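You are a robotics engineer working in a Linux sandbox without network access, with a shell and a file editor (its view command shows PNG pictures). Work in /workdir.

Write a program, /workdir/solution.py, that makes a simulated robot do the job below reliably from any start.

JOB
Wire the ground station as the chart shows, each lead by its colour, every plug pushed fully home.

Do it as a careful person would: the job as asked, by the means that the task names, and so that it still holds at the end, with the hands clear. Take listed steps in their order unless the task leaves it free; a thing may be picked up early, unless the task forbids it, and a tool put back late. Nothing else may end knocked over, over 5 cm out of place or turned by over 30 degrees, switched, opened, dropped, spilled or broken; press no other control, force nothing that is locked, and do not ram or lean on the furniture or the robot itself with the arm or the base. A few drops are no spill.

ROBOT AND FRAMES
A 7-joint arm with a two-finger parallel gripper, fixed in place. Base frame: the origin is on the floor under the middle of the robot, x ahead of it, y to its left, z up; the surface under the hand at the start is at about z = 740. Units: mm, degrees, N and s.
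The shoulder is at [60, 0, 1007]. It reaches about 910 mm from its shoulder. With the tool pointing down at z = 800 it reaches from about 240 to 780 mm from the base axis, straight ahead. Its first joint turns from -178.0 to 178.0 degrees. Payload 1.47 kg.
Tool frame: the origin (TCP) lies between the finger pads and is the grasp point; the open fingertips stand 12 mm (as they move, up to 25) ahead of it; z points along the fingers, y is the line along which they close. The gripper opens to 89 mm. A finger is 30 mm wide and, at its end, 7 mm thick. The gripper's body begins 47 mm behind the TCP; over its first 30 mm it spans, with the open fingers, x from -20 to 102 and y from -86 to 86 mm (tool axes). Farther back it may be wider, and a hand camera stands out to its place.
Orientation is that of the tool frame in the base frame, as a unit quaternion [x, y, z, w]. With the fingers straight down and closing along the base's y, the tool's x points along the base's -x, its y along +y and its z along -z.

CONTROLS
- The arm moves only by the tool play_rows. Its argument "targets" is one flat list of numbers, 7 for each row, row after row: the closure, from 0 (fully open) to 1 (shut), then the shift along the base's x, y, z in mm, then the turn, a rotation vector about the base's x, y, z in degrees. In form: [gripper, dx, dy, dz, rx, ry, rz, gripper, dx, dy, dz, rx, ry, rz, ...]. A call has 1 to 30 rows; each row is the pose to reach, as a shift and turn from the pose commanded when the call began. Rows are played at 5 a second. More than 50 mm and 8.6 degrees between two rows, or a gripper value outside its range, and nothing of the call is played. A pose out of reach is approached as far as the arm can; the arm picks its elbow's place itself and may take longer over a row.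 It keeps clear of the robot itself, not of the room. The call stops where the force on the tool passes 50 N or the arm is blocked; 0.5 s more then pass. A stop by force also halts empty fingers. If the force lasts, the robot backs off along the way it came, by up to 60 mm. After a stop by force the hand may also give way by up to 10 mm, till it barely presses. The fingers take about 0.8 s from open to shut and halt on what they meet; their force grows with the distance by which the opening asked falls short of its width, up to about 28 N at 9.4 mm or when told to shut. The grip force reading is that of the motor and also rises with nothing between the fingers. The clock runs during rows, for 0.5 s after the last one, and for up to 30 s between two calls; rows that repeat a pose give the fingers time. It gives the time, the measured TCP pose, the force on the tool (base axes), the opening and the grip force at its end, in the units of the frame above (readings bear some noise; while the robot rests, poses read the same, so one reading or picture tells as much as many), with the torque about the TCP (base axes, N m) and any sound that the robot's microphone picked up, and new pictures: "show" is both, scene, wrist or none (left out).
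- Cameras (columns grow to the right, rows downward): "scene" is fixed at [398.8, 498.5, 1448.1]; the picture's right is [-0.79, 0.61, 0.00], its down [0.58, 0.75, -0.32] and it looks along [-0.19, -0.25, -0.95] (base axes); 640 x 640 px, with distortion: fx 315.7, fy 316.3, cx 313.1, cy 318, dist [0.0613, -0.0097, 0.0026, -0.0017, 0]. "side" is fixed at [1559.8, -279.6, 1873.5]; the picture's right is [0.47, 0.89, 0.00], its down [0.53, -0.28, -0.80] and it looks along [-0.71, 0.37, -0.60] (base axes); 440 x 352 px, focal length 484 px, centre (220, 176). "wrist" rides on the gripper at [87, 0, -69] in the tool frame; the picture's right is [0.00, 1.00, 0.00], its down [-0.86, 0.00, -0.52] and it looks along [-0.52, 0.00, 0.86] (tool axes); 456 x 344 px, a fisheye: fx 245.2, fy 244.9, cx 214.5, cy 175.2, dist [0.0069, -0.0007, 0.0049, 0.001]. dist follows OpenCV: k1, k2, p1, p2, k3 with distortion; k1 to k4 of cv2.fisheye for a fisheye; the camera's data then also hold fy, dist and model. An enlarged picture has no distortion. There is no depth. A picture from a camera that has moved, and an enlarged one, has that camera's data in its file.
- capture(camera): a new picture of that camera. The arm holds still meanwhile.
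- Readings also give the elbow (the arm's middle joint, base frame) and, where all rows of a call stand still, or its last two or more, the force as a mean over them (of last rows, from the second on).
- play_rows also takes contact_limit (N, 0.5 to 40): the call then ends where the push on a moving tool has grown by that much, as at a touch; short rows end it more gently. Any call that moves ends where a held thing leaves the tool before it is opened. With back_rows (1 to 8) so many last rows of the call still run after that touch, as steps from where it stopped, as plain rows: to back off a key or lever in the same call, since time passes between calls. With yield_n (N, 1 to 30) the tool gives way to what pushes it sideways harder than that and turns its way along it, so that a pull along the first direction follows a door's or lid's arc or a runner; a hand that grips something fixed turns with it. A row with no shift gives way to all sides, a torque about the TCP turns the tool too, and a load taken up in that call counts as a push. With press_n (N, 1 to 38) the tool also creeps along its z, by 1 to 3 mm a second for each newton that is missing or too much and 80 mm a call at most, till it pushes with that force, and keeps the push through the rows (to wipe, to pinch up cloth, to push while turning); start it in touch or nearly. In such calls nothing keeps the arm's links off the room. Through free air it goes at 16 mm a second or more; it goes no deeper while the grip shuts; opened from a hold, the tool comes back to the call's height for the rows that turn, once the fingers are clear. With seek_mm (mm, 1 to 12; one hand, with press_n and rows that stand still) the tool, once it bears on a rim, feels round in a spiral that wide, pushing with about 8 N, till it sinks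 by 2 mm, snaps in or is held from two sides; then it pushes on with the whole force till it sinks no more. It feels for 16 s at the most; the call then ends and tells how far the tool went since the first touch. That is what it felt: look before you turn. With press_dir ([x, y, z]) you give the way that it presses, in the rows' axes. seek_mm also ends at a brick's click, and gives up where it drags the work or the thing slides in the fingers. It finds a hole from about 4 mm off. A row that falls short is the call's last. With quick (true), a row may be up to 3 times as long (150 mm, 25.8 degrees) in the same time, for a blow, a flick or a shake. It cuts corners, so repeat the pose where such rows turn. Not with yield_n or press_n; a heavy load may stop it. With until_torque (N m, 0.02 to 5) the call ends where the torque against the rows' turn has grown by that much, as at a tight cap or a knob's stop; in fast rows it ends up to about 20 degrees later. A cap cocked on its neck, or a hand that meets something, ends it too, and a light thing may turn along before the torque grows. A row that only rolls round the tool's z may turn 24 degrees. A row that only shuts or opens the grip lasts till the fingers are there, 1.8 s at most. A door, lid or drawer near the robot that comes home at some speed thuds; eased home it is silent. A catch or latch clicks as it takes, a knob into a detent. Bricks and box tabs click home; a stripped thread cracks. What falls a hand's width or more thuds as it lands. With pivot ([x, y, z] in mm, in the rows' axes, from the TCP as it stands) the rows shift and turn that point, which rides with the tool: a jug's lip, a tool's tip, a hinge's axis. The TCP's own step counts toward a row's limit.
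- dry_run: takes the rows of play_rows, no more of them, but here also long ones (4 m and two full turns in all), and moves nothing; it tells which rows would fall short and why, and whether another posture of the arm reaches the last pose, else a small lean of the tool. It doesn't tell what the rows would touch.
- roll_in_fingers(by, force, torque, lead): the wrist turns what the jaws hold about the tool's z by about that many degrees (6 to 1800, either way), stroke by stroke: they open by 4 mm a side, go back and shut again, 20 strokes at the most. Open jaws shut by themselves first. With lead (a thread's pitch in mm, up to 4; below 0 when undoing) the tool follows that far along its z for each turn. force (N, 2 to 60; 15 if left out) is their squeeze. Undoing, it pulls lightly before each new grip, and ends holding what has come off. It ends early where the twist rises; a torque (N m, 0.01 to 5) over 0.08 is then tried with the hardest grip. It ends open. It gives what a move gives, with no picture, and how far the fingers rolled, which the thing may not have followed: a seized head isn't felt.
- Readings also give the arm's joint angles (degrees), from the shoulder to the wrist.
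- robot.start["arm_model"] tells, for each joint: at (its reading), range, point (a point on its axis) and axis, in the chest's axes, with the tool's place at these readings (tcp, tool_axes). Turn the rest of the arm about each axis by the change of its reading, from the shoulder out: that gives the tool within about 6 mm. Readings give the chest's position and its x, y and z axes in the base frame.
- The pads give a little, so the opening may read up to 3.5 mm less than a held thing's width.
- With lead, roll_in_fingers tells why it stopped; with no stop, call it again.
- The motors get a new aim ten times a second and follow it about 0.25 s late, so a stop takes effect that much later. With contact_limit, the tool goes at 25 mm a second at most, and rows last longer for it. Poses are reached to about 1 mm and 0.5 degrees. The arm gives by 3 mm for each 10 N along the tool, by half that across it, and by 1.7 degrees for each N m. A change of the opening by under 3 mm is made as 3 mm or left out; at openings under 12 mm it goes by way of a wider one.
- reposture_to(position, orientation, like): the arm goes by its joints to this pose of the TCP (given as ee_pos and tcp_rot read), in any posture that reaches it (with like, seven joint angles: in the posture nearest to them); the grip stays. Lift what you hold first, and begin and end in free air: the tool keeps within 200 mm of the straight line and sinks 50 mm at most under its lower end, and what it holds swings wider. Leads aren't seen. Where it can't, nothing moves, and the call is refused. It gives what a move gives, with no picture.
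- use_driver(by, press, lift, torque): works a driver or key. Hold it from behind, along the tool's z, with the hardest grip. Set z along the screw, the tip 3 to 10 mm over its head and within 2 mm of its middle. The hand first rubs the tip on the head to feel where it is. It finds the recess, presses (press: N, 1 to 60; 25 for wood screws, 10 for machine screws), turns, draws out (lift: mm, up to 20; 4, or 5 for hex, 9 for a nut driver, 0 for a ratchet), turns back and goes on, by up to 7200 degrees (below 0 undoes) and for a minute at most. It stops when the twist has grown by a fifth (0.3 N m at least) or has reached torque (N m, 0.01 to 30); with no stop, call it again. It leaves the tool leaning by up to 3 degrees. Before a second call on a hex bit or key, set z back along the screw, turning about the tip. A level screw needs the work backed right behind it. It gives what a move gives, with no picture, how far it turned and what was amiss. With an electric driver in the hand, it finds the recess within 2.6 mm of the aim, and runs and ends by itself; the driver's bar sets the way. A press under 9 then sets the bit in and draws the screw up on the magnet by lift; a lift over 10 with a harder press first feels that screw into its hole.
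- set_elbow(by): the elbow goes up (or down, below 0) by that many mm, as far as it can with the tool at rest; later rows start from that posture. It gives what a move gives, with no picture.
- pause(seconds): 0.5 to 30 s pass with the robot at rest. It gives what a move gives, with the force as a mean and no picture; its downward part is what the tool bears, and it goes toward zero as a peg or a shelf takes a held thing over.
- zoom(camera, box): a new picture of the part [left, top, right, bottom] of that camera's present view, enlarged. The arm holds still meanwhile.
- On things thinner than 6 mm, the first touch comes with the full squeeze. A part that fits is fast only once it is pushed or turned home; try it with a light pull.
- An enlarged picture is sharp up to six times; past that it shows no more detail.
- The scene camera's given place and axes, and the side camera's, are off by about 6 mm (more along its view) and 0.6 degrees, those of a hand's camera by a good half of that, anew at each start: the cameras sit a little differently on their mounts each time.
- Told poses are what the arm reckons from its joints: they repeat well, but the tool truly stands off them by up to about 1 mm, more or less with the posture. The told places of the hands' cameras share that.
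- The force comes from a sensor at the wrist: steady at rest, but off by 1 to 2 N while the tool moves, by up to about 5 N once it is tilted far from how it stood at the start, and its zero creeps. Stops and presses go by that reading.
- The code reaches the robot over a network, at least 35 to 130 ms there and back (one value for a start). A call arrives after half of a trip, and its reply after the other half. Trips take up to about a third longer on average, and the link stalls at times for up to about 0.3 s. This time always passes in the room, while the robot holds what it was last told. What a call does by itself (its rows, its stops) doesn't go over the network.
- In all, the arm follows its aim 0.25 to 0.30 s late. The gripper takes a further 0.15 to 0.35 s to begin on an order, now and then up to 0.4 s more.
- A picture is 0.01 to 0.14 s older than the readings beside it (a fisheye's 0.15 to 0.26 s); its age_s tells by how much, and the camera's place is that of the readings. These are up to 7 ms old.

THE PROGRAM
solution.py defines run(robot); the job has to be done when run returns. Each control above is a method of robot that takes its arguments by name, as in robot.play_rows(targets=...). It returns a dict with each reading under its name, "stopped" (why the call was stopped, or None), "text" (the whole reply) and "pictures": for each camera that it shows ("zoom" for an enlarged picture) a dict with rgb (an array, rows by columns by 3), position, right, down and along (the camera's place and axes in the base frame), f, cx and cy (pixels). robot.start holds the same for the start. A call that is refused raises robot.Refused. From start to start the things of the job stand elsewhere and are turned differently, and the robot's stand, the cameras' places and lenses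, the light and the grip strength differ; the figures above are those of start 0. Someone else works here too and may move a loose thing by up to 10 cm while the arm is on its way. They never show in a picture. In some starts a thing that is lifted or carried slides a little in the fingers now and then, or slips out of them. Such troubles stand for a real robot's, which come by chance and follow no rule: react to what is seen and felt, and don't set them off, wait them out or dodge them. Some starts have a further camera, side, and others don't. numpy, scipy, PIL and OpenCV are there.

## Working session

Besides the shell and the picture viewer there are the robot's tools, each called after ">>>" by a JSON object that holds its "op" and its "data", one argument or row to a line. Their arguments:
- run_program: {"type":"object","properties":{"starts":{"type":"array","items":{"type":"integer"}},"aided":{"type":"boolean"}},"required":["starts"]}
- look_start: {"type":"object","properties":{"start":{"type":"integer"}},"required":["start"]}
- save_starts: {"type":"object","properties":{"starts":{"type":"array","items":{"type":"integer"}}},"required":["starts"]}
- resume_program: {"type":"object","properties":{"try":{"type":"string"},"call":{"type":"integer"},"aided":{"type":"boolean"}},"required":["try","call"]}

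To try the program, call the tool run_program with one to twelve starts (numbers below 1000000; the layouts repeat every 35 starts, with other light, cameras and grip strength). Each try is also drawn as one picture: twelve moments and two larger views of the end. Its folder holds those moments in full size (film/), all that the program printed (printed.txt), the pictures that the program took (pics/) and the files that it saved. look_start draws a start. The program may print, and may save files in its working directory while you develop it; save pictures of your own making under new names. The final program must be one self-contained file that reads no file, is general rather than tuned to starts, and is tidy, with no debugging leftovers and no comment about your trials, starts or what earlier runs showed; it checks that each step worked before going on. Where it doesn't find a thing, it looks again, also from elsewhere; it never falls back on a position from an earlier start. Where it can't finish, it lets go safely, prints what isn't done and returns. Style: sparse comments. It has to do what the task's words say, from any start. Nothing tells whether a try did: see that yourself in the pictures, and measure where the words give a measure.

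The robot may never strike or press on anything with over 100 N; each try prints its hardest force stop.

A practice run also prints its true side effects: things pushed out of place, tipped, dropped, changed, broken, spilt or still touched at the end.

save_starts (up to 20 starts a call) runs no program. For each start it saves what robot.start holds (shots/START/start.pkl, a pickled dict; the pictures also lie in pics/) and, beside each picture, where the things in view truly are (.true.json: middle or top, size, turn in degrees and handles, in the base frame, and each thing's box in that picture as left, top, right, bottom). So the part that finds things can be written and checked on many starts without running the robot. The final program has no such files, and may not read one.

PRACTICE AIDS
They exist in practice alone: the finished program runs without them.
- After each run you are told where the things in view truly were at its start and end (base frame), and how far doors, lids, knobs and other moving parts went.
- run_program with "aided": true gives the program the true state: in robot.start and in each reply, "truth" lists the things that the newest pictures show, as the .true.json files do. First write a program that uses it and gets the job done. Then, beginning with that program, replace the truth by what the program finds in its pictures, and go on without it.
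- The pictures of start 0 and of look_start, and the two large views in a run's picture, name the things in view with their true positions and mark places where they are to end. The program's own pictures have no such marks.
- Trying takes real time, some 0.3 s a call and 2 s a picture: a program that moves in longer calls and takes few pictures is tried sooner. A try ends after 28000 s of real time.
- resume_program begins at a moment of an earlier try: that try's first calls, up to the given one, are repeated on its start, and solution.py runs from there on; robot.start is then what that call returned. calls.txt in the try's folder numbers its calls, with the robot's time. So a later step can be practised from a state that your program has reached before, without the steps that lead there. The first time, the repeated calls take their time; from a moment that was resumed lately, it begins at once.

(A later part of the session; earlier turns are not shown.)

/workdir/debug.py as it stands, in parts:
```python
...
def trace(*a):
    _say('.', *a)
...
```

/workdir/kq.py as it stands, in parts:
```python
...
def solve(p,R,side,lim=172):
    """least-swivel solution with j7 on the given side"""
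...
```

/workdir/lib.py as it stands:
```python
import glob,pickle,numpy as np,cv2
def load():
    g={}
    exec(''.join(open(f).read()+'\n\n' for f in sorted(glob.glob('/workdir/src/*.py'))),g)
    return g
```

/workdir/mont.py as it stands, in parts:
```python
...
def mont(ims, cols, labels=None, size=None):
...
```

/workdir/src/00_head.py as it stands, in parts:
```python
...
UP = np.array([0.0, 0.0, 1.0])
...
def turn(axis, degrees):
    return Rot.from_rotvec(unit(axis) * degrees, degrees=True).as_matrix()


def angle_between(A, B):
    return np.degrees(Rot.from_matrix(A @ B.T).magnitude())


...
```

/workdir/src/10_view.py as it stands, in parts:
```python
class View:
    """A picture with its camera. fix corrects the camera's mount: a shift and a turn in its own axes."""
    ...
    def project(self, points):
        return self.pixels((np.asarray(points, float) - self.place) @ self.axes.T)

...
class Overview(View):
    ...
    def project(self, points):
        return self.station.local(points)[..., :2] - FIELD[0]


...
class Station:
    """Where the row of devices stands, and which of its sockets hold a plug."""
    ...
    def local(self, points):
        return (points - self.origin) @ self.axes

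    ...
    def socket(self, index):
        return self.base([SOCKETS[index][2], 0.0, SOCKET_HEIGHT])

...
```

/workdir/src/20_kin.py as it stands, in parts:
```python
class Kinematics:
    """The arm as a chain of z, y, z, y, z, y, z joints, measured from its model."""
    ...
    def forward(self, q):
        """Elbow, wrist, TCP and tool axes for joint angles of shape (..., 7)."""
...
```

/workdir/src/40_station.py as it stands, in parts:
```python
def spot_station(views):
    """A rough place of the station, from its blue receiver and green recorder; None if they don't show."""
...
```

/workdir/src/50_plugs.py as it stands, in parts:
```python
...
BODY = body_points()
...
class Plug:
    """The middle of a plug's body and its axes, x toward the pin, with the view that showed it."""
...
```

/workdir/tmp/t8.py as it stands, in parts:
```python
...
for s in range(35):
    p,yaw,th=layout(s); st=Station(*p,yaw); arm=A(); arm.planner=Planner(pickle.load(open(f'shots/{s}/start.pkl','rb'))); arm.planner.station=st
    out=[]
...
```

```bash
cd /workdir && sed -n 462,530p runs/013_start30/trace.txt | cut -c1-170; echo; sed -n 500,530p runs/013_start15/trace.txt | cut -c1-170; cat mont.py ortho.py
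```

```text
. close [-0.5 -0.3  0. ] ((47, 0, 0, 0, 0), np.float64(9.7), 'clutter', np.float64(2.11), 'bite', 84)
. tug plan (np.float64(2.9), array([ 130.1, -115.4]), array([156.4, -89.1]), array([ 184.7, -152. ]))
   #338 543s rp [ 210.3 -115.   159.4] [  62   23  -16   98   11   63 -138] dq 3  
   #339 pic
. tug spot (array([ 130.1, -116.4,    6.5]), np.float64(0.0))
   #340 546s rp [ 130.5 -116.2   91.4] [  55   18    2  118   -1   44 -114] dq 2  
   #342 547s rows [ 130.5 -116.7   73.3] [0.1, -0.3, 0.6] 18.8 [  55   20    2  119   -1   41 -114]  
   #343 549s rows [ 129.7 -116.3   44.1] [0.1, -0.2, 0.7] 18.8 [  55   23    2  120   -1   37 -114]  
   #344 552s rows [ 130.2 -115.7   25.1] [0.2, -0.5, 1.4] 18.8 [  54   26    2  120   -2   35 -114] stopped in row 13: the force on the tool changed by as much as was ask
. touch 0.11
   #345 553s rows [ 130.2 -115.7   25.1] [0.1, -0.3, 1.0] 18.8 [  54   26    2  120   -2   35 -114]  
   #346 556s rows [ 130.2 -115.7   25.1] [0.11, -0.37, 0.76] 3.2 [  54   26    2  120   -2   35 -114]  
. opening 3.2
   #347 557s rows [ 130.2 -115.7   38.9] [0.1, -0.2, 0.7] 3.2 [  54   24    2  120   -2   37 -114]  
   #348 561s rows [ 193.6 -150.2   39.6] [-1.2, 2.1, 1.1] 3.2 [  47   25    2  117   -1   37 -122] stopped in row 5: the force on the tool changed by as much as was aske 
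. tug ended stopped in row 5: the force on the tool changed by as much as was asked; the commanded pose now lies on the row's line, as far along as the tool got 3.2
   #349 563s rows [ 192.1 -148.5   28.6] [-1.0, 2.1, 1.3] 3.2 [  47   26    2  117   -1   36 -122] stopped in row 4: the force on the tool changed by as much as was aske 
   #350 576s rows [ 191.9 -148.5   28.6] [-0.63, 1.12, 1.08] 22.5 [  47   26    2  117   -1   36 -122]  
   #351 577s rows [ 191.6 -149.3   50.2] [-0.3, 0.5, 0.6] 22.0 [  46   24    3  117   -1   38 -122]  
   #352 580s rows [ 191.3 -159.   124.9] [-0.1, 0.7, 0.9] 22.8 [  45   15    4  116    0   49 -124]  
   #353 583s rp [ 290.1 -185.4  270. ] [ 34  10   1 100  14  62 -62] dq 2  
   #354 pic
   #355 pic
   #356 pic
   #357 586s rp [-149.1 -185.   270.4] [ 77 -37  11 146   9  55  -8] dq 1  
   #358 pic
   #359 pic
   #360 pic
. survey #360 [0, 1, 2, 3, 5, 6, 7, 9] 2
. option orange 4 [  72. -122.] 76 4.2 ((0, 0, 180, 12, 0), np.float64(4.3))
. === next orange 4
   #361 591s rp [ 143.8 -140.   156.7] [  36   13   15  113    7   59 -118] dq 0  
   #362 pic
. close [-8.7  0.6  0. ] ((0, 0, 0, 12, 0), np.float64(4.3), 'clutter', np.float64(0.0), 'bite', 220)
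   #363 593s rp [  74.  -122.9   90.6] [ 51  12  11 126  -4  42 -98] dq 0  
   #365 pic
. refine [ 0.2 -0.2  0. ] -0.1
   #366 594s rows [  73.  -122.7   74.4] [0.2, -0.2, 0.8] 19.2 [ 51  14  11 127  -4  39 -98]  
   #367 597s rows [  73.1 -123.7   44.2] [-0.1, -0.2, 0.6] 19.2 [ 51  18  10 128  -6  34 -97]  
   #368 600s rows [  73.7 -123.    25.2] [0.1, -0.3, 1.3] 19.2 [ 52  21  10 128  -7  32 -96] stopped in row 12: the force on the tool changed by as much as was ask 
. touch 0.21
   #369 601s rows [  73.6 -122.6   26.3] [0.1, 0.0, 0.8] 19.2 [ 52  21  10 128  -7  32 -96]  
   #370 604s rows [  73.6 -122.6   26.2] [0.18, -0.06, 0.76] 12.8 [ 52  21  10 128  -7  32 -96]  
. opening 12.8
   #371 606s rows [  73.3 -122.7   71.3] [0.2, 0.0, 0.4] 12.8 [ 50  15  12 127  -5  39 -98]  
   #373 608s rows [  73.4 -122.6   86.6] [0.3, 0.2, 0.6] 12.8 [ 50  13  12 127  -4  41 -98]  
   #374 610s rows [ 118.1 -132.9   85.4] [-0.2, 0.0, 0.5] 12.8 [  46   15   11  123   -4   42 -103]  
   #375 612s rows [ 118.5 -132.2   56.5] [-0.1, 0.2, 0.9] 12.8 [  46   19   10  124   -5   38 -102]  
. lay down at [ 125.4 -135.     6.5]
   #376 614s rows [ 118.1 -132.4   28.7] [-0.2, 0.7, 0.9] 12.8 [  47   22   10  124   -7   34 -101]  
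   #377 616s rows [ 118.9 -132.8   27.8] [-0.12, 0.46, 0.82] 21.5 [  47   23   10  124   -7   33 -101]  
   #378 617s rows [ 118.8 -133.    50.6] [0.1, 0.0, 0.6] 22.0 [  46   20   11  124   -6   37 -102]  
   #379 620s rows [ 116.8 -141.4  123.9] [-1.2, 5.0, -2.4] 21.5 [  44   10   13  124   -2   47 -105]  
   #380 621s rp [ 143.9 -122.6  148.7] [ 41  12  12 117   8  50 -90] dq 29 the force on the tool passed its limit at 76 N (the readings are from after the stop); the comm
   #381 622s rp [ 143.9 -117.7  155.9] [ 40  11  12 117  12  50 -84] dq 24 the force on the tool passed its limit at 59 N (the readings are from after the stop); the comm
   #382 624s rp [ 148.3 -115.4  158.6] [ 43  10   9 119  13  46 -79] dq 33 the force on the tool passed its limit at 57 N (the readings are from after the stop); the comm
   #383 625s rp [ 149.6 -127.4  174.2] [ 41   7   9 120  16  48 -76] dq 14 the force on the tool passed its limit at 72 N (the readings are from after the stop); the comm
   #384 627s rp [ 255.  -227.1  309.5] [ 33 -10   2 123  12  45 -65] dq 3  
   #385 pic
   #386 pic
   #387 pic
   #388 630s rp [-150.4 -184.3  269.5] [ 77 -37  12 146   9  55  -8] dq 1  
   #389 pic
   #390 pic
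   #391 pic
. survey #391 [0, 1, 2, 3, 5, 6, 7, 9] 2
. option orange 4 [ 123. -133.] 72 6.6 ((0, 0, 180, 22, 0), np.float64(6.7))
. === next orange 4
   #392 636s rp [ 193.1 -151.6  156.2] [  39   17    7  107    8   61 -124] dq 2  

. tug plan None
   #369 600s rp [ 234.5 -187.7   92.9] [ 49   4  -6 141  -2  26  11] dq 7  
   #371 pic
. refine [-0.1 -0.7  0. ] -2.4
   #372 602s rows [ 233.9 -188.9   76.6] [0.4, -0.8, -0.5] 20.1 [ 49   6  -7 141  -4  23  16]  
   #373 604s rows [ 233.8 -188.5   46.2] [0.3, -0.5, -0.4] 20.1 [ 48  11  -6 142  -3  17  14]  
   #374 607s rows [ 234.3 -188.    28.6] [0.2, -0.9, 0.6] 20.1 [ 48  14  -6 142  -2  14  14] stopped in row 11: the force on the tool changed by as much as was ask 
. touch 1.38
   #375 608s rows [ 234.3 -188.9   28.8] [0.2, -0.2, -0.1] 20.1 [ 48  14  -6 142  -3  15  14]  
   #376 611s rows [ 234.5 -188.8   29.7] [0.28, -0.47, -0.37] 13.3 [ 48  14  -6 142  -3  16  15]  
. opening 13.3
   #377 614s rows [ 234.6 -188.7   74.5] [0.5, -0.4, -0.8] 13.3 [ 48   6  -6 141  -4  23  15]  
   #378 pic
. hold [ 0.5 -1.2 -0.2] [-0.3  0.1  4.7 -0.1] raw [0.6 1.1 5.9 1. ]
   #380 616s rows [ 234.4 -188.4   89.5] [0.5, -0.4, -0.8] 13.3 [ 48   4  -6 140  -4  26  15]  
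   #381 619s rows [ 279.6 -199.    89.2] [0.1, -0.5, -0.7] 13.3 [ 45   8  -7 135   0  26   8]  
   #382 621s rows [ 279.1 -199.3   59.7] [0.2, -0.5, -0.6] 13.3 [ 45  13  -7 136   0  22   8]  
. lay down at [ 286.9 -195.     6.5]
   #383 623s rows [ 279.4 -199.9   30.5] [0.3, -0.4, -0.6] 12.9 [ 44  17  -6 136   0  17   7]  
   #384 625s rows [ 279.4 -199.9   30.5] [0.23, -0.57, -0.59] 22.1 [ 44  17  -6 136   0  17   7]  
   #385 626s rows [ 279.3 -200.2   52. ] [0.2, -0.6, -0.8] 22.1 [ 44  14  -6 136   0  20   8]  
   #386 629s rows [ 279.  -208.5  126.9] [0.9, 2.6, -2.2] 22.4 [ 44   3  -7 135  -2  32   8]  
   #387 631s rp [ 281.  -170.5  204.3] [ 42   0  -5 124  13  47 -46] dq 18 the force on the tool passed its limit at 67 N (the readings are from after the stop); the comm
   #388 633s rp [ 275.9 -173.2  223.4] [ 41  -3  -5 124  14  49 -53] dq 13 the force on the tool passed its limit at 60 N (the readings are from after the stop); the comm
   #389 634s rp [ 249.2 -200.7  291.5] [ 38  -2  -8 110  20  78 -64] dq 14  
   #390 pic
   #391 pic
   #392 pic
   #393 638s rp [-150.3 -186.3  270.2] [102 -47   0 152  -4  60  14] dq 1  
   #394 pic
   #395 pic
import cv2, numpy as np, sys
def mont(ims, cols, labels=None, size=None):
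    if size: ims=[cv2.resize(i,size,interpolation=cv2.INTER_AREA if i.shape[1]>size[0] else cv2.INTER_CUBIC) for i in ims]
    h=max(i.shape[0] for i in ims); w=max(i.shape[1] for i in ims)
    rows=(len(ims)+cols-1)//cols
    out=np.zeros((rows*h,cols*w,3),np.uint8)
    for k,i in enumerate(ims):
        r,c=divmod(k,cols); out[r*h:r*h+i.shape[0],c*w:c*w+i.shape[1]]=i
        if labels: cv2.putText(out,str(labels[k]),(c*w+4,r*h+18),0,0.6,(0,255,255),2)
    return out
if __name__=='__main__':
    o=sys.argv[1]; cols=int(sys.argv[2]); fs=sys.argv[3:]
    cv2.imwrite(o,mont([cv2.imread(f) for f in fs],cols,[f.split('/')[-1][:-4] for f in fs]))
import sys; sys.path.insert(0,'/workdir')
from lib import *; from mont import mont
G=load(); globals().update({k:v for k,v in G.items() if not k.startswith('__')})
def orthos(run,sc=0.62):
    L=[e for t,e in pickle.load(open(f'{run}/log.pkl','rb')) if t=='survey']
    out=[];lab=[]; prev=None
    for e in L:
        st=Station(*e['station'][:3])
        g=st.base(sheet([0,0,5],[1,0,0],[0,1,0],np.arange(-430,560,1/sc),np.arange(40,-290,-1/sc)))
        vs=[View(p,e['fix']) for p in e['pics'][:2]]
        d=np.array([np.linalg.norm(g-v.place,axis=-1) for v in vs]).argmin(0)
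        im=sum(v.sample(v.rgb,g)*(d==i)[...,None] for i,v in enumerate(vs)).astype(np.uint8)
        if prev is not None and (np.abs(cv2.blur(prev,(5,5)).astype(int)-cv2.blur(im,(5,5))).max(2)>25).mean()<0.001: continue
        prev=im; im=im[...,::-1].copy()
        for c,p,h in e['plugs']:
            x,y,_=st.local(p); cv2.circle(im,(int((x+430)*sc),int((40-y)*sc)),16,(255,255,255),1)
        out.append(im); lab.append('#%d %s'%(e['n'],''.join(map(str,sorted(e['station'][3])))))
    return out,lab
if __name__=='__main__':
    out,lab=orthos(sys.argv[1]); a=int(sys.argv[2]) if len(sys.argv)>2 else 0; b=int(sys.argv[3]) if len(sys.argv)>3 else 21
    print(len(out)); cv2.imwrite('tmp/m.png',mont(out[a:b],3,lab[a:b]))
```

```bash
cd /workdir && python3 ortho.py runs/013_start30 0 15 && cp tmp/m.png tmp/m30.png && python3 ortho.py runs/013_start15 0 18 && cp tmp/m.png tmp/m15.png; ls runs/013_start30/film runs/013_start30/pics | head -40
```

```text
14
15
runs/013_start30/film:
00_0s.png
01_49s.png
02_72s.png
03_115s.png
04_151s.png
05_215s.png
06_276s.png
07_384s.png
08_477s.png
09_661s.png
10_776s.png
11_872s.png

runs/013_start30/pics:
000_scene.json
000_scene.png
000_side.json
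000_side.png
000_wrist.json
000_wrist.png
004_zoom.json
004_zoom.png
005_zoom.json
005_zoom.png
009_zoom.json
009_zoom.png
010_zoom.json
010_zoom.png
011_zoom.json
011_zoom.png
013_zoom.json
013_zoom.png
014_zoom.json
014_zoom.png
017_zoom.json
017_zoom.png
018_zoom.json
018_zoom.png
020_zoom.json
```

View /workdir/tmp/m30.png

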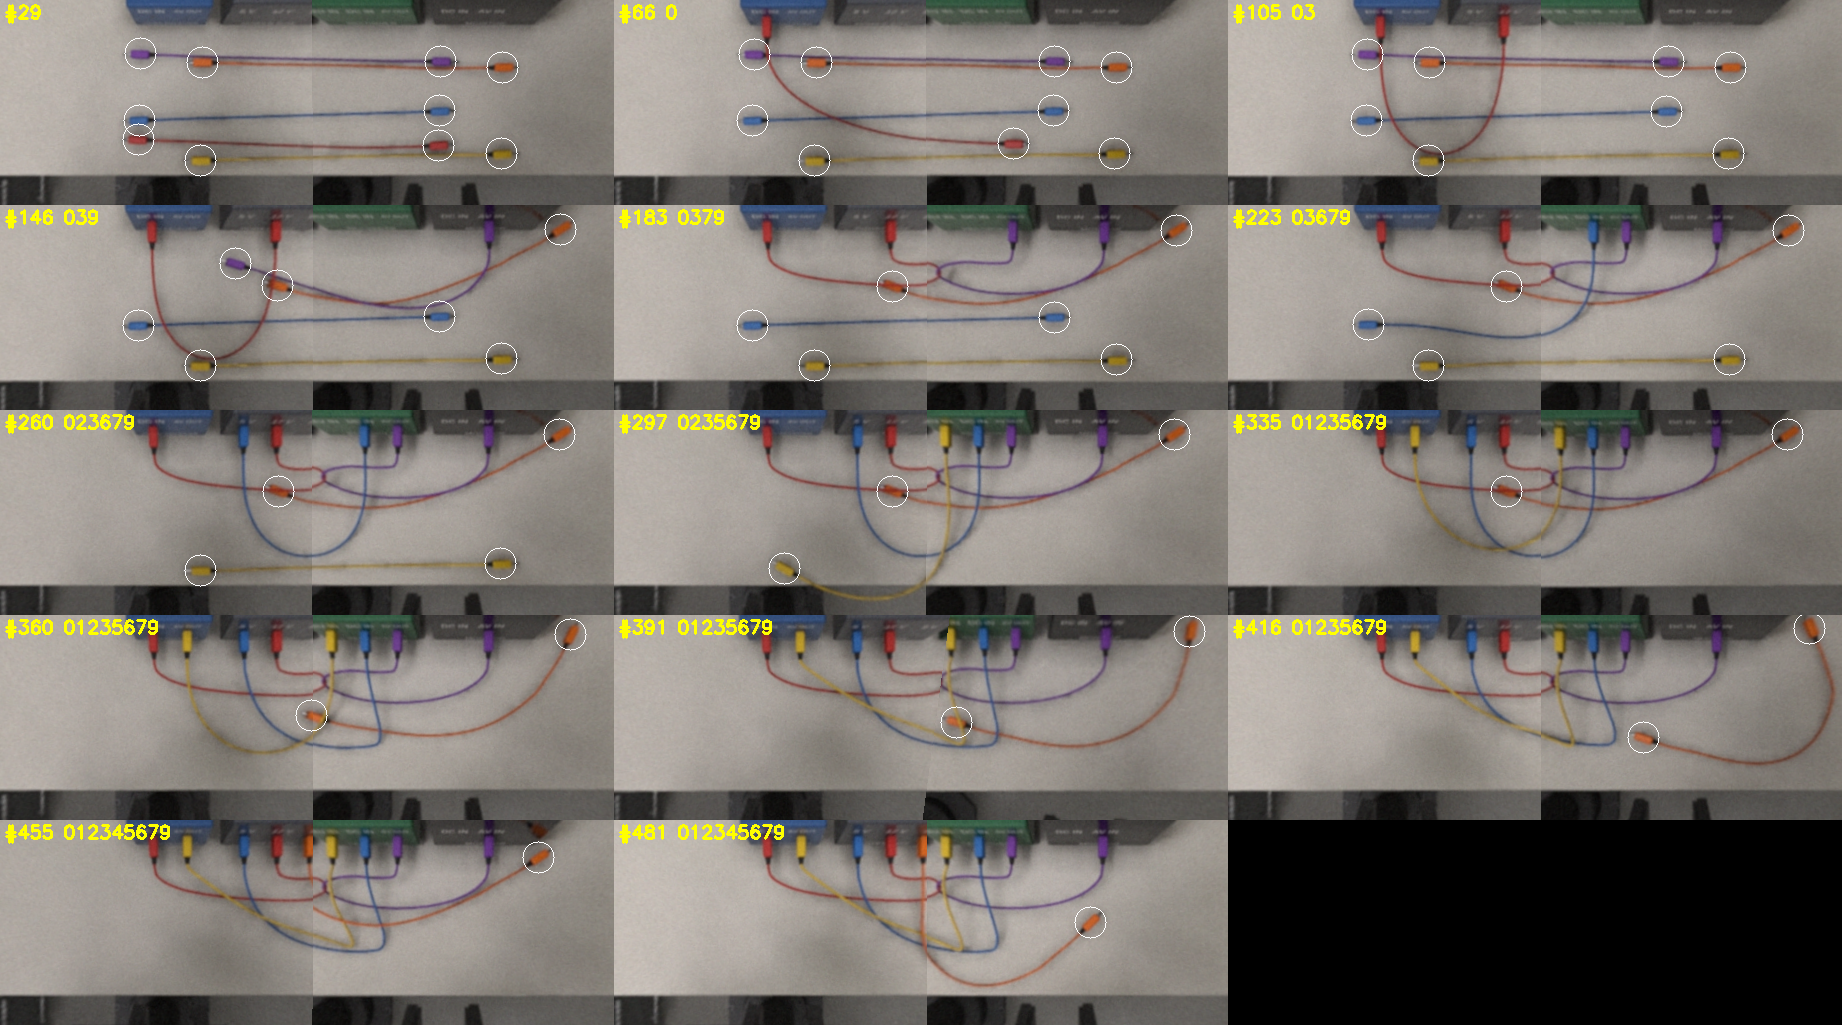

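View /workdir/tmp/m15.png

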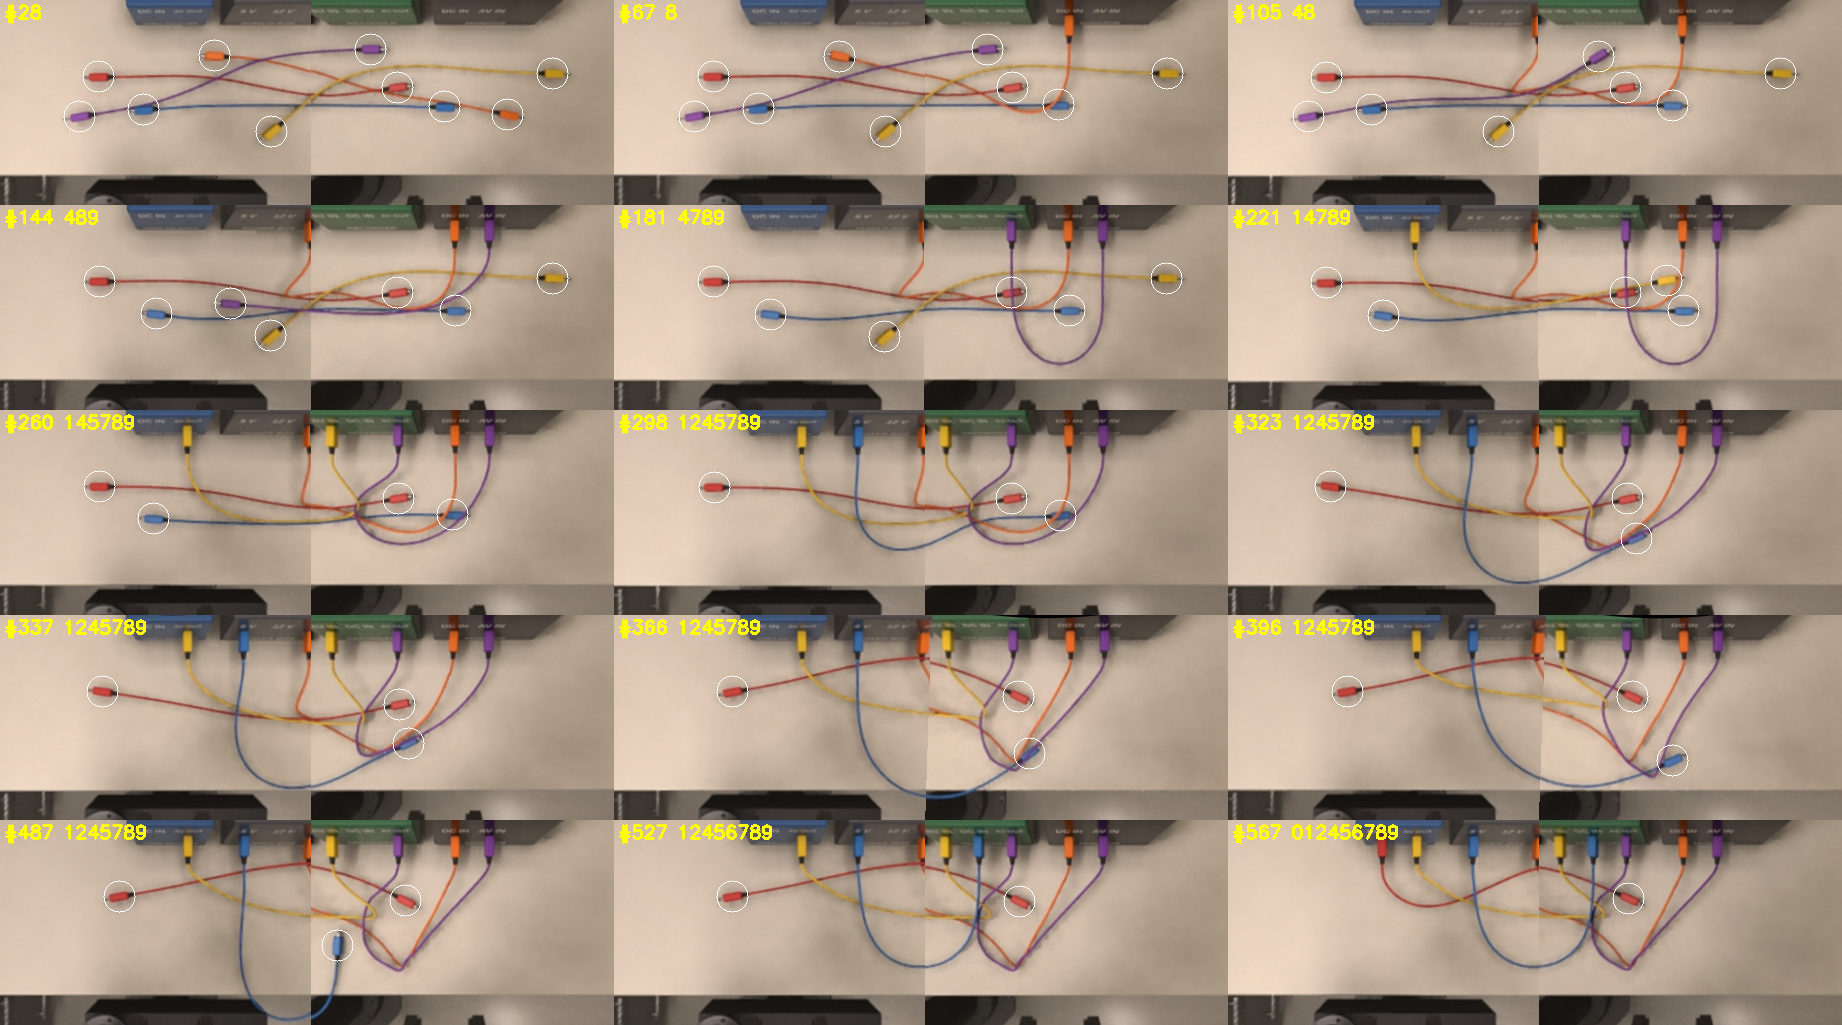

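```bash
cd /workdir && for s in 8 15 22 25 27 30 31; do echo -n "$s: "; grep "inspect" runs/013_start$s/trace.txt | tail -10 | awk '{printf "%.1f ", $4}'; echo; done; grep -c HEARD runs/013_start*/trace.txt; cat > tmp/t10.py <<'E'
import sys; sys.path.insert(0,'/workdir')
from lib import *; from mont import mont
G=load(); globals().update({k:v for k,v in G.items() if not k.startswith('__')})
ims=[];lab=[]
for s in (15,30,27):
    L=[e for t,e in pickle.load(open(f'runs/013_start{s}/log.pkl','rb')) if t=='pic'][-10:]
    for k,e in enumerate(L):
        st=Station(*e['station'][:3]); v=View(e['pic'],e['fix'])
        im=v.rgb[...,::-1].copy()
        pl=Plug('',st.socket(k)-15*st.inward,turn(UP,st.facing))
        uv=v.project(pl.centre+BODY@pl.axes.T); h=ConvexHull(uv).vertices
        cv2.polylines(im,[np.round(uv[h]).astype(np.int32)],True,(255,255,255),1)
        c=v.project(st.socket(k)).astype(int); cv2.circle(im,tuple(c),3,(0,255,0),-1)
        if k in (0,1,3,4,5,8): ims.append(im); lab.append(f'{s}:{k}')
cv2.imwrite('tmp/m.png',mont(ims,6,lab,(300,300)))
E
python3 tmp/t10.py
```

```text
8: -3.3 -2.4 -1.6 -0.8 -0.1 -0.7 -1.3 -2.7 0.4 -1.4 
15: -3.1 -1.9 -1.9 -1.6 1.4 0.0 -2.0 -3.3 -1.5 -2.1 
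22: -3.2 -2.8 -2.5 -1.0 0.9 -0.5 -0.5 -0.4 1.2 0.4 
25: -3.4 -2.7 -2.0 -1.7 -1.6 -1.0 -1.5 -2.8 0.0 -1.2 
27: -3.1 -3.1 -0.8 -0.7 0.1 -0.3 -1.2 -1.8 1.9 -0.2 
30: -2.5 -1.7 -1.4 -0.5 -0.0 -1.8 -1.0 -2.4 -0.4 -0.6 
31: -4.3 -3.1 -2.3 -1.3 -2.0 -1.0 -2.0 -2.4 -0.5 -0.3 
runs/013_start15/trace.txt:0
runs/013_start22/trace.txt:0
runs/013_start25/trace.txt:0
runs/013_start27/trace.txt:0
runs/013_start3/trace.txt:0
runs/013_start30/trace.txt:0
runs/013_start31/trace.txt:0
runs/013_start34/trace.txt:0
runs/013_start4/trace.txt:0
runs/013_start5/trace.txt:0
runs/013_start7/trace.txt:0
runs/013_start8/trace.txt:0
```

View /workdir/tmp/m.png

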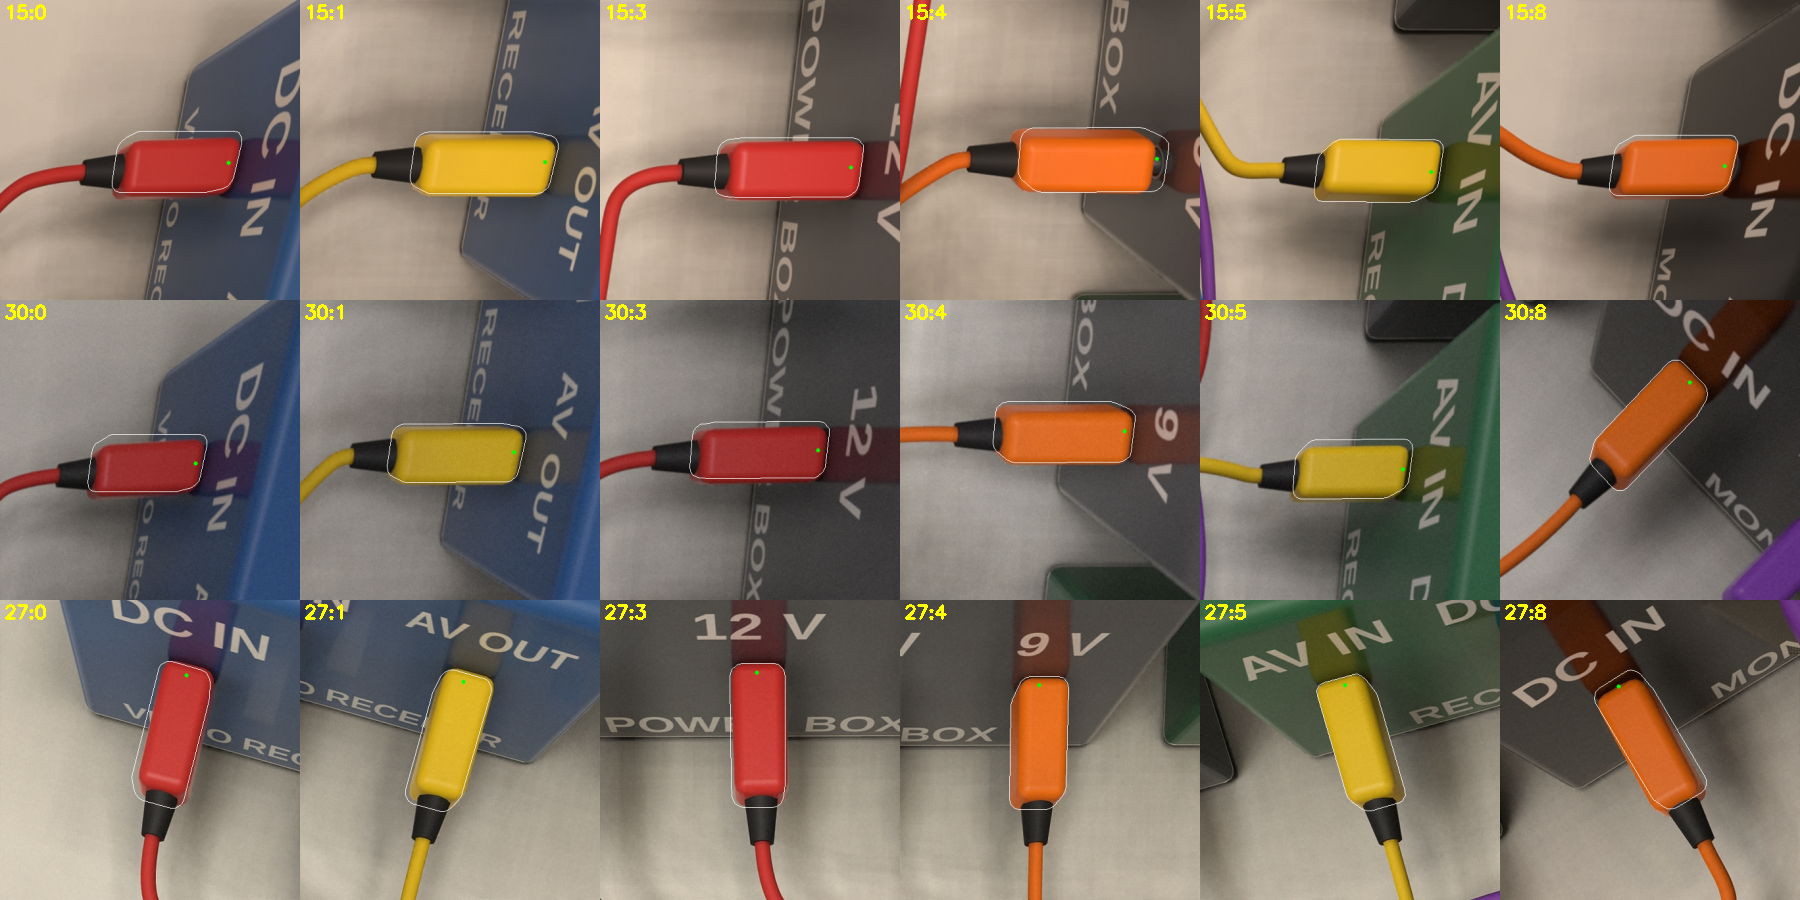

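```bash
cd /workdir && sed -n 106,128p runs/013_start15/trace.txt | cut -c1-130 | grep -v "rows" ; echo ---22; sed -n 48,75p runs/013_start22/trace.txt | cut -c1-125; echo ---27; sed -n 330,372p runs/013_start27/trace.txt | cut -c1-125
```

```text
   #83 pic
. hold [ 0.9 -0.6  1.4] [-0.5  0.2 -0.1  0.2] raw [0.5 1.1 1.1 1.7]
. push left 9.3 [0.2 0.8 0.2] [ 0.8 -9.3  0.8]
. push left 8.7 [ 1.3 -1.6  1.8] [ 0.7 -8.7  0.5]
. push left 7.9 [ 1.1 -2.9  2. ] [ 0.8 -7.9  0.8]
. push left 6.4 [ 1.3 -5.5  3.3] [ 0.6 -6.4  0.9]
. push left 5.4 [-0.1 -8.7  4.6] [ 1.  -5.4  0.9]
. push left 3.2 [ -0.1 -11.    5.3] [ 0.7 -3.2  0.9]
. push left 0.6 [  0.  -11.7   5.5] [ 0.7 -0.6  0.7]
. tried 0 0 left 0.6 force 15 1 [ 0.7 -0.5  0.7]
---22
. hold [0.7 0.6 0.2] [-0.1  0.3  0.1 -0.2] raw [0.7 1.1 0.8 0.6]
   #42 66s rows [249.7 -79.1 113.5] [-0.1, 0.1, -0.4] 13.1 [ 63  26  -5 111 -72  39 128]  
   #43 72s rows [350.5 -77.8 112.3] [-0.3, 0.0, 0.1] 13.1 [  26   76    5   26 -138  -62  101]  
   #44 73s rows [352.5 -77.7  98.8] [0.2, 0.0, -0.1] 13.1 [  33   77  -29   30 -102  -67   92]  
   #45 pic
. hold [0.8 0.6 0.2] [-0.1  0.3  0.1 -0.2] raw [0.7 1.1 0.9 0.6]
   #46 74s rows [352.6 -77.7  99.1] [0.0, -0.1, 0.0] 13.1 [  33   77  -29   30 -102  -67   92]  
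   #47 75s rows [350.5 -72.5  90.4] [0.1, -0.4, 0.1] 13.1 [ 34  80 -33  26 -99 -68  94]  
   #48 77s rows [348.9 -68.6  85.5] [0.2, -0.1, 0.4] 13.1 [ 34  80 -35  27 -97 -68  93]  
. push left 35.0 [0.1 0.3 0.3] [ -3.1 -35.   22.2]
   #49 79s rows [348.6 -67.1  85.8] [0.26, 0.02, 0.19] 13.1 [ 34  81 -35  27 -96 -68  93]  
. push left 33.5 [0.2 0.4 0.1] [ -3.4 -33.5  22.5]
   #50 80s rows [346.8 -65.1  85.8] [0.31, -0.13, 0.14] 13.1 [ 36  79 -35  30 -95 -67  91]  
. push left 31.5 [0.2 0.3 0. ] [ -5.2 -31.5  22.5]
   #51 82s rows [347.  -63.4  86.1] [0.03, -0.31, 0.3] 13.1 [ 34  82 -36  24 -95 -68  95]  
. push left 29.8 [-0.1  0.1  0.2] [ -5.  -29.8  22.8]
   #52 84s rows [346.5 -62.2  86. ] [0.17, -0.39, 0.17] 13.1 [ 35  81 -37  27 -95 -68  94]  
. push left 28.6 [0.1 0.  0.1] [ -5.5 -28.6  22.7]
   #53 86s rows [344.7 -60.2  85.9] [0.2, -0.18, 0.27] 13.1 [ 34  83 -37  22 -95 -68  96]  
. push left 26.6 [0.1 0.2 0.2] [ -7.3 -26.6  22.6]
   #54 87s rows [344.8 -60.2  85.9] [0.1, -0.3, 0.4] 13.1 [ 34  83 -37  22 -95 -68  96]  
. push left 26.6 [0.  0.1 0.3] [ -7.2 -26.6  22.6]
   #55 88s rows [344.3 -58.6  85.8] [0.14, 0.09, 0.15] 13.1 [ 37  80 -40  31 -90 -68  92]  
. push left 25.0 [0.  0.5 0. ] [ -7.7 -25.   22.5]
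   #56 90s rows [344.  -56.3  85.7] [0.13, 0.02, 0.32] 13.1 [ 36  82 -41  24 -91 -68  96]  
. push left 22.7 [0.  0.4 0.2] [ -8.  -22.7  22.4]
   #57 91s rows [344.1 -56.3  85.9] [0.2, -0.1, 0.5] 13.1 [ 36  82 -41  24 -91 -68  96]  
. push left 22.7 [0.1 0.3 0.4] [ -7.9 -22.7  22.6]
---27
. opening 12.9
   #248 382s rows [208.8 -78.2  74. ] [0.1, -0.3, 0.0] 12.9 [ 78  34  -7 105 -61  50 124]  
   #249 pic
. hold [ 0.4  0.2 -0. ] [-0.2  0.2  0.1 -0.1] raw [0.2 0.6 0.6 0.3]
   #251 384s rows [208.2 -78.6 111.8] [0.0, -0.4, -0.1] 12.9 [ 77  30  -6 105 -59  53 120]  
   #252 391s rows [352.6 -77.7 111.8] [-0.1, 0.1, 0.4] 12.9 [  23   64   24   52 -152  -44  103]  
   #253 392s rows [351.6 -77.2  98.1] [-0.1, 0.2, 0.2] 12.9 [  23   65   23   52 -152  -44  102]  
   #254 pic
. hold [0.5 0.5 1.3] [-0.1  0.2 -0.1 -0. ] raw [0.4 0.8 0.3 0.5]
   #255 394s rows [352.1 -56.7  67.8] [-0.3, 0.1, -0.1] 12.9 [  29   73   19   40 -152  -46  104]  
   #256 396s rows [351.7 -49.6  62.2] [-0.1, 0.03, -0.09] 12.9 [  32   78   16   30 -151  -50  108]  
   #257 398s rows [350.4 -46.8  61.8] [1.0, -1.0, 0.3] 12.9 [  34   79   15   27 -151  -51  109] stopped in row 6: the force 
. push left 13.8 [ 1.1 -1.   0.4] [ -1.6 -13.8  -0.4]
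   #258 399s rows [351.  -46.1  61.8] [1.91, -4.62, 0.71] 12.9 [  34   81   13   24 -149  -52  109]  
. push left 13.2 [ 2.  -4.7  0.8] [ -1.  -13.2  -0.4]
   #259 401s rows [351.3 -43.5  61.7] [2.85, -3.91, 0.17] 13.3 [  34   80   11   26 -147  -51  108]  
. push left 10.6 [ 2.9 -3.9  0.3] [ -0.7 -10.6  -0.5]
   #260 402s rows [351.4 -42.9  61.7] [2.56, -5.59, 1.28] 13.3 [  41   78  -20   31 -112  -56   99]  
. push left 10.0 [ 2.6 -5.6  1.4] [ -0.6 -10.   -0.5]
   #261 403s rows [351.5 -42.7  61.8] [2.6, -6.3, 1.1] 13.3 [  42   80  -29   29 -103  -59   99]  
. push left 9.8 [ 2.7 -6.3  1.2] [-0.5 -9.8 -0.4]
   #262 405s rows [351.1 -40.6  61.6] [4.85, -5.73, 1.53] 13.3 [ 46  80 -40  34 -92 -61  96]  
. push left 7.7 [ 4.9 -5.8  1.6] [-0.9 -7.7 -0.6]
   #263 405s rows [351.1 -40.6  61.6] [4.5, -5.4, 1.4] 13.3 [ 46  80 -40  34 -92 -61  96]  
. push left 7.7 [ 4.6 -5.4  1.5] [-0.9 -7.7 -0.6]
   #264 407s rows [351.1 -40.1  61.8] [5.07, -9.07, 2.28] 13.3 [ 45  81 -40  30 -92 -61  98]  
. push left 7.2 [ 5.1 -9.1  2.4] [-0.9 -7.2 -0.4]
   #265 408s rows [351.1 -40.1  61.8] [5.1, -9.0, 2.2] 13.3 [ 45  81 -40  30 -92 -61  98]  
. push left 7.2 [ 5.2 -9.   2.3] [-0.9 -7.2 -0.4]
   #266 409s rows [350.9 -39.8  61.7] [5.66, -11.41, 3.46] 13.3 [ 47  80 -42  34 -90 -61  96]  
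. push left 6.9 [  5.7 -11.5   3.5] [-1.1 -6.9 -0.5]
   #267 410s rows [350.9 -39.8  61.7] [6.0, -11.0, 3.5] 13.3 [ 47  80 -42  34 -90 -61  96]  
. push left 6.9 [  6.1 -11.    3.6] [-1.1 -6.9 -0.5]
   #268 412s rows [350.8 -39.3  61.9] [5.65, -15.47, 4.79] 13.3 [ 46  81 -43  31 -90 -61  98]  
. push left 6.4 [  5.7 -15.5   4.9] [-1.2 -6.4 -0.3]
   #269 413s rows [350.8 -39.3  61.9] [5.6, -15.7, 4.9] 13.3 [ 46  81 -43  31 -90 -61  98]  
. push left 6.4 [  5.7 -15.7   5. ] [-1.2 -6.4 -0.3]
   #270 414s rows [350.6 -39.1  62.1] [6.34, -18.35, 5.22] 13.3 [ 47  80 -42  33 -90 -61  97]  
. push left 6.2 [  6.4 -18.4   5.3] [-1.4 -6.2 -0.1]
   #271 415s rows [350.6 -39.1  62.1] [6.3, -18.4, 5.1] 13.3 [ 47  80 -42  33 -90 -61  97]  
. push left 6.2 [  6.3 -18.4   5.2] [-1.4 -6.2 -0.1]
   #272 416s rows [350.6 -38.4  62.1] [6.74, -21.93, 6.43] 13.3 [ 43  85 -44  21 -92 -62 104]  
. push left 5.5 [  6.8 -22.    6.5] [-1.4 -5.5 -0.1]
```

```bash
cd /workdir && cat > tmp/t11.py <<'E'
import sys,re; sys.path.insert(0,'/workdir')
from lib import *
G=load(); globals().update({k:v for k,v in G.items() if not k.startswith('__')})
np.set_printoptions(precision=0,suppress=True,linewidth=200)
def follow(kin,q,poses,w=np.ones(7),pull=0.0):
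    q=np.array(q,float)
    for p,R in poses:
        for _ in range(3):
            _,_,tcp,axes=kin.forward(q[:,None]+np.vstack([np.zeros(7),np.eye(7)*0.1]))
            miss=np.concatenate([p-tcp,3*Rot.from_matrix((R@np.swapaxes(axes,-1,-2)).reshape(-1,3,3)).as_rotvec(degrees=True).reshape(tcp.shape)],-1)
            J=np.swapaxes(miss[:,:1]-miss[:,1:],1,2)*10*w
            step=np.swapaxes(J,1,2)@np.linalg.solve(J@np.swapaxes(J,1,2)+0.05*np.eye(6),miss[:,0,:,None])
            q=np.clip(q+np.clip(step[...,0]*w,-12,12),*kin.limits.T)
    return q,np.linalg.norm(miss[:,0],axis=-1)
res=[]
for s in (8,15,22,25,27,30,31):
    kin=Kinematics(pickle.load(open(f'shots/{s}/start.pkl','rb')))
    seq=[];cur=[]
    for l in open(f'runs/013_start{s}/trace.txt'):
        m=re.search(r'(rows|rp) .*\[([-\d ]+)\]',l[:130])
        if m:
            q=np.array(m.group(2).split(),float)
            if len(q)!=7: continue
            if m.group(1)=='rp': cur=[q]
            else: cur.append(q)
        if l.startswith('. push left') and cur and cur[0] is not None:
            if len(cur)>8: seq.append(cur)
            cur=[None]
    for c in seq:
        P=[kin.forward(q)[2:] for q in c]
        poses=[(p+t*(q-p),Rot.from_rotvec(t*Rot.from_matrix(Q@A.T).as_rotvec()).as_matrix()@A) for (p,A),(q,Q) in zip(P,P[1:]) for t in np.linspace(0,1,2+int(max(np.linalg.norm(q-p)/25,angle_between(A,Q)/8)))[1:]]
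        q,e=follow(kin,c[0][None],poses)
        d=q[0]-c[-1]; res.append(d)
        if abs(d[3])>5 or c[-1][3]<70 or np.abs(d).max()>45: print(s,c[0],c[-1],q[0],e)
print(len(res),np.median(np.abs(res),0))
E
python3 tmp/t11.py
```

```text
8 [ 76.  22. -25. 124. -81.  27. 125.] [  21.   74.   17.   37. -151.  -54.   99.] [  17.   77.   37.   36. -175.  -53.  108.] [1.]
8 [  59.  -14.   25.  156.   47.   49. -128.] [ 49.  12.  34. 142. -91.   2.  81.] [ 97.   8.   4. 153.  28. -10. -19.] [2.]
22 [ 64.  28.  -6. 112. -75.  38. 131.] [ 34.  80. -35.  27. -97. -68.  93.] [  22.   81.   38.   23. -175.  -57.  109.] [1.]
22 [ 74.  30. -28. 113. -65.  29. 116.] [  23.   67.   22.   54. -151.  -42.   98.] [  18.   70.   39.   52. -175.  -41.  111.] [1.]
25 [-54.  40. -13.  96. -68.  26. 104.] [-124.   83.   75.   95.  -50.   39.  -50.] [ -78.   82.    9.   24. -142.  -66.   91.] [7.]
27 [ 78.  34. -19. 105. -59.  38. 114.] [  30.   63.   20.   59. -150.  -36.  104.] [  25.   66.   34.   57. -171.  -35.  117.] [0.]
27 [ 78.  32.  -7. 105. -59.  52. 122.] [  34.   79.   15.   27. -151.  -51.  109.] [  31.   80.   35.   27. -175.  -49.  116.] [1.]
31 [ -82.   28.   25.  116. -103.   32.  119.] [-108.   91.   81.   61.  -46.   54.  -63.] [-70.  67. -30.  34. -91. -61.  86.] [157.]
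73 [1. 0. 2. 0. 1. 0. 1.]
```

```bash
cd /workdir && grep -h rings runs/013_start{3,5,31}/trace.txt | cut -c1-120; cat > tmp/t12.py <<'E'
import sys,json; sys.path.insert(0,'/workdir')
from lib import *
G=load(); globals().update({k:v for k,v in G.items() if not k.startswith('__')})
np.set_printoptions(precision=1,suppress=True,linewidth=200)
for s in range(35):
    st=pickle.load(open(f'shots/{s}/start.pkl','rb'))
    things={}
    for f in glob.glob(f'shots/{s}/**/*.true.json',recursive=True):
        j=json.load(open(f)); j=j if isinstance(j,list) else j.get('things',j)
        for t in j: things[t['name']]=t
    if s==0: print({k:(v.get('middle') or v.get('top'),v.get('turn')) for k,v in things.items() if 'plug' not in k})
    r=spot_station([View(p) for p in st['pictures'].values()])
    pb=[v for k,v in things.items() if 'power' in k]
    m=np.array(pb[0].get('middle') or pb[0].get('top')) if pb else None
    print(s,len(st['pictures']),r and (r.origin[:2],r.facing,m is not None and r.local(m)[:2]-[0,43]))
E
python3 tmp/t12.py
```

```text
. rings 10 6 1.25 [101.3 563.3 740. ] 87.49 [ 1.9 -6.1 29.9 -0.1  0.5 -0.9]
. rings 13 7 1.14 [102.2 558.  740. ] 89.32 [ 3.3 -5.9 35.5 -0.1 -0.2 -0.4]
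. rings 14 9 0.82 [102.8 549.1 740. ] 89.7 [-2.8  0.1 15.9 -2.3  0.3 -0.4]
. rings 16 14 0.5 [105.6 551.2 740. ] 89.53 [-0.  -6.8 11.6 -0.2  0.2 -0. ]
. rings 13 8 1.04 [258.4 503.2 740. ] 91.18 [-1.1 -2.9 25.9 -1.3 -1.1  0.7]
. rings 8 5 0.96 [255.3 505.4 740. ] 89.46 [ 1.5 -1.9 25.3 -1.8  0.2 -0.3]
. rings 13 8 1.32 [252.  504.9 740. ] 88.72 [37.4 -2.2 15.5  0.   6.8  5.2]
. rings 10 5 1.44 [255.9 509.2 740. ] 89.84 [-7.  -5.5 13.3 -0.3 -0.3  0. ]
. rings 13 11 0.22 [ 450.7 -313.5  740. ] -1.37 [-0.8 -6.3  7.9 -0.8 -0.1 -1.2]
. rings 14 10 0.14 [ 446.8 -313.9  740. ] 0.84 [ 8.3  7.1 12.8 -3.7  1.2  0.5]
. rings 19 11 1.04 [ 449.6 -309.9  740. ] -0.36 [-1.3 -2.3 10.8 -1.7  0.1 -0.5]
. rings 45 38 0.44 [ 438.9 -311.1  740. ] 0.01 [ 2.3  2.2  2.8 -0.  -0.   0. ]
{'red lead': (None, None), 'yellow lead': (None, None), 'blue lead': (None, None), 'orange lead': (None, None), 'purple lead': (None, None)}
0 3 (array([324., 492.]), 90, False)
1 3 (array([ 444., -264.]), 0, False)
2 3 (array([222., 546.]), 90, False)
3 3 (array([108., 546.]), 90, False)
4 3 (array([ 438., -114.]), 0, False)
5 3 (array([264., 498.]), 90, False)
6 3 (array([198., 534.]), 90, False)
7 3 (array([210., 540.]), 90, False)
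8 3 (array([204., 492.]), 90, False)
9 3 (array([258., 492.]), 90, False)
10 3 (array([216., 534.]), 90, False)
11 3 (array([114., 588.]), 92, False)
12 3 (array([ 438., -270.]), 0, False)
13 3 (array([216., 540.]), 90, False)
14 3 (array([258., 492.]), 90, False)
15 3 (array([162., 492.]), 90, False)
16 3 (array([210., 492.]), 90, False)
17 3 (array([210., 540.]), 90, False)
18 3 (array([162., 594.]), 90, False)
19 3 (array([ 438., -162.]), 0, False)
20 3 (array([258., 486.]), 90, False)
21 3 (array([162., 492.]), 90, False)
22 3 (array([216., 546.]), 90, False)
23 3 (array([210., 540.]), 90, False)
24 3 (array([ 438., -264.]), 0, False)
25 3 (array([ 438., -264.]), 0, False)
26 3 (array([ 438., -264.]), 0, False)
27 3 (array([162., 594.]), 90, False)
28 3 (array([162., 540.]), 90, False)
29 3 (array([312., 492.]), 90, False)
30 3 (array([210., 540.]), 90, False)
31 3 (array([ 444., -312.]), 0, False)
32 3 (array([162., 540.]), 90, False)
33 3 (array([162., 492.]), 90, False)
34 3 (array([216., 588.]), 90, False)
```

```bash
cd /workdir && cat > tmp/t13.py <<'E'
import sys; sys.path.insert(0,'/workdir')
from lib import *; from mont import mont
G=load(); globals().update({k:v for k,v in G.items() if not k.startswith('__')})
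ims=[];lab=[]
for s,xy in ((3,(110,540,90)),(5,(260,490,90)),(31,(440,-310,0))):
    L=[e for t,e in pickle.load(open(f'runs/013_start{s}/log.pkl','rb')) if t=='pic'][:11]
    for k in (0,1,3,4,7,8):
        e=L[k]; st=Station(*xy); v=View(e['pic'])
        im=v.rgb[...,::-1].copy()
        for j in range(10):
            c=v.project(st.socket(j)).astype(int); cv2.circle(im,tuple(int(x) for x in c),2,(0,255,0),-1)
        ims.append(im); lab.append(f'{s}:{k}')
cv2.imwrite('tmp/m.png',mont(ims,6,lab,(320,320)))
E
python3 tmp/t13.py
```

```text
(no output)
```

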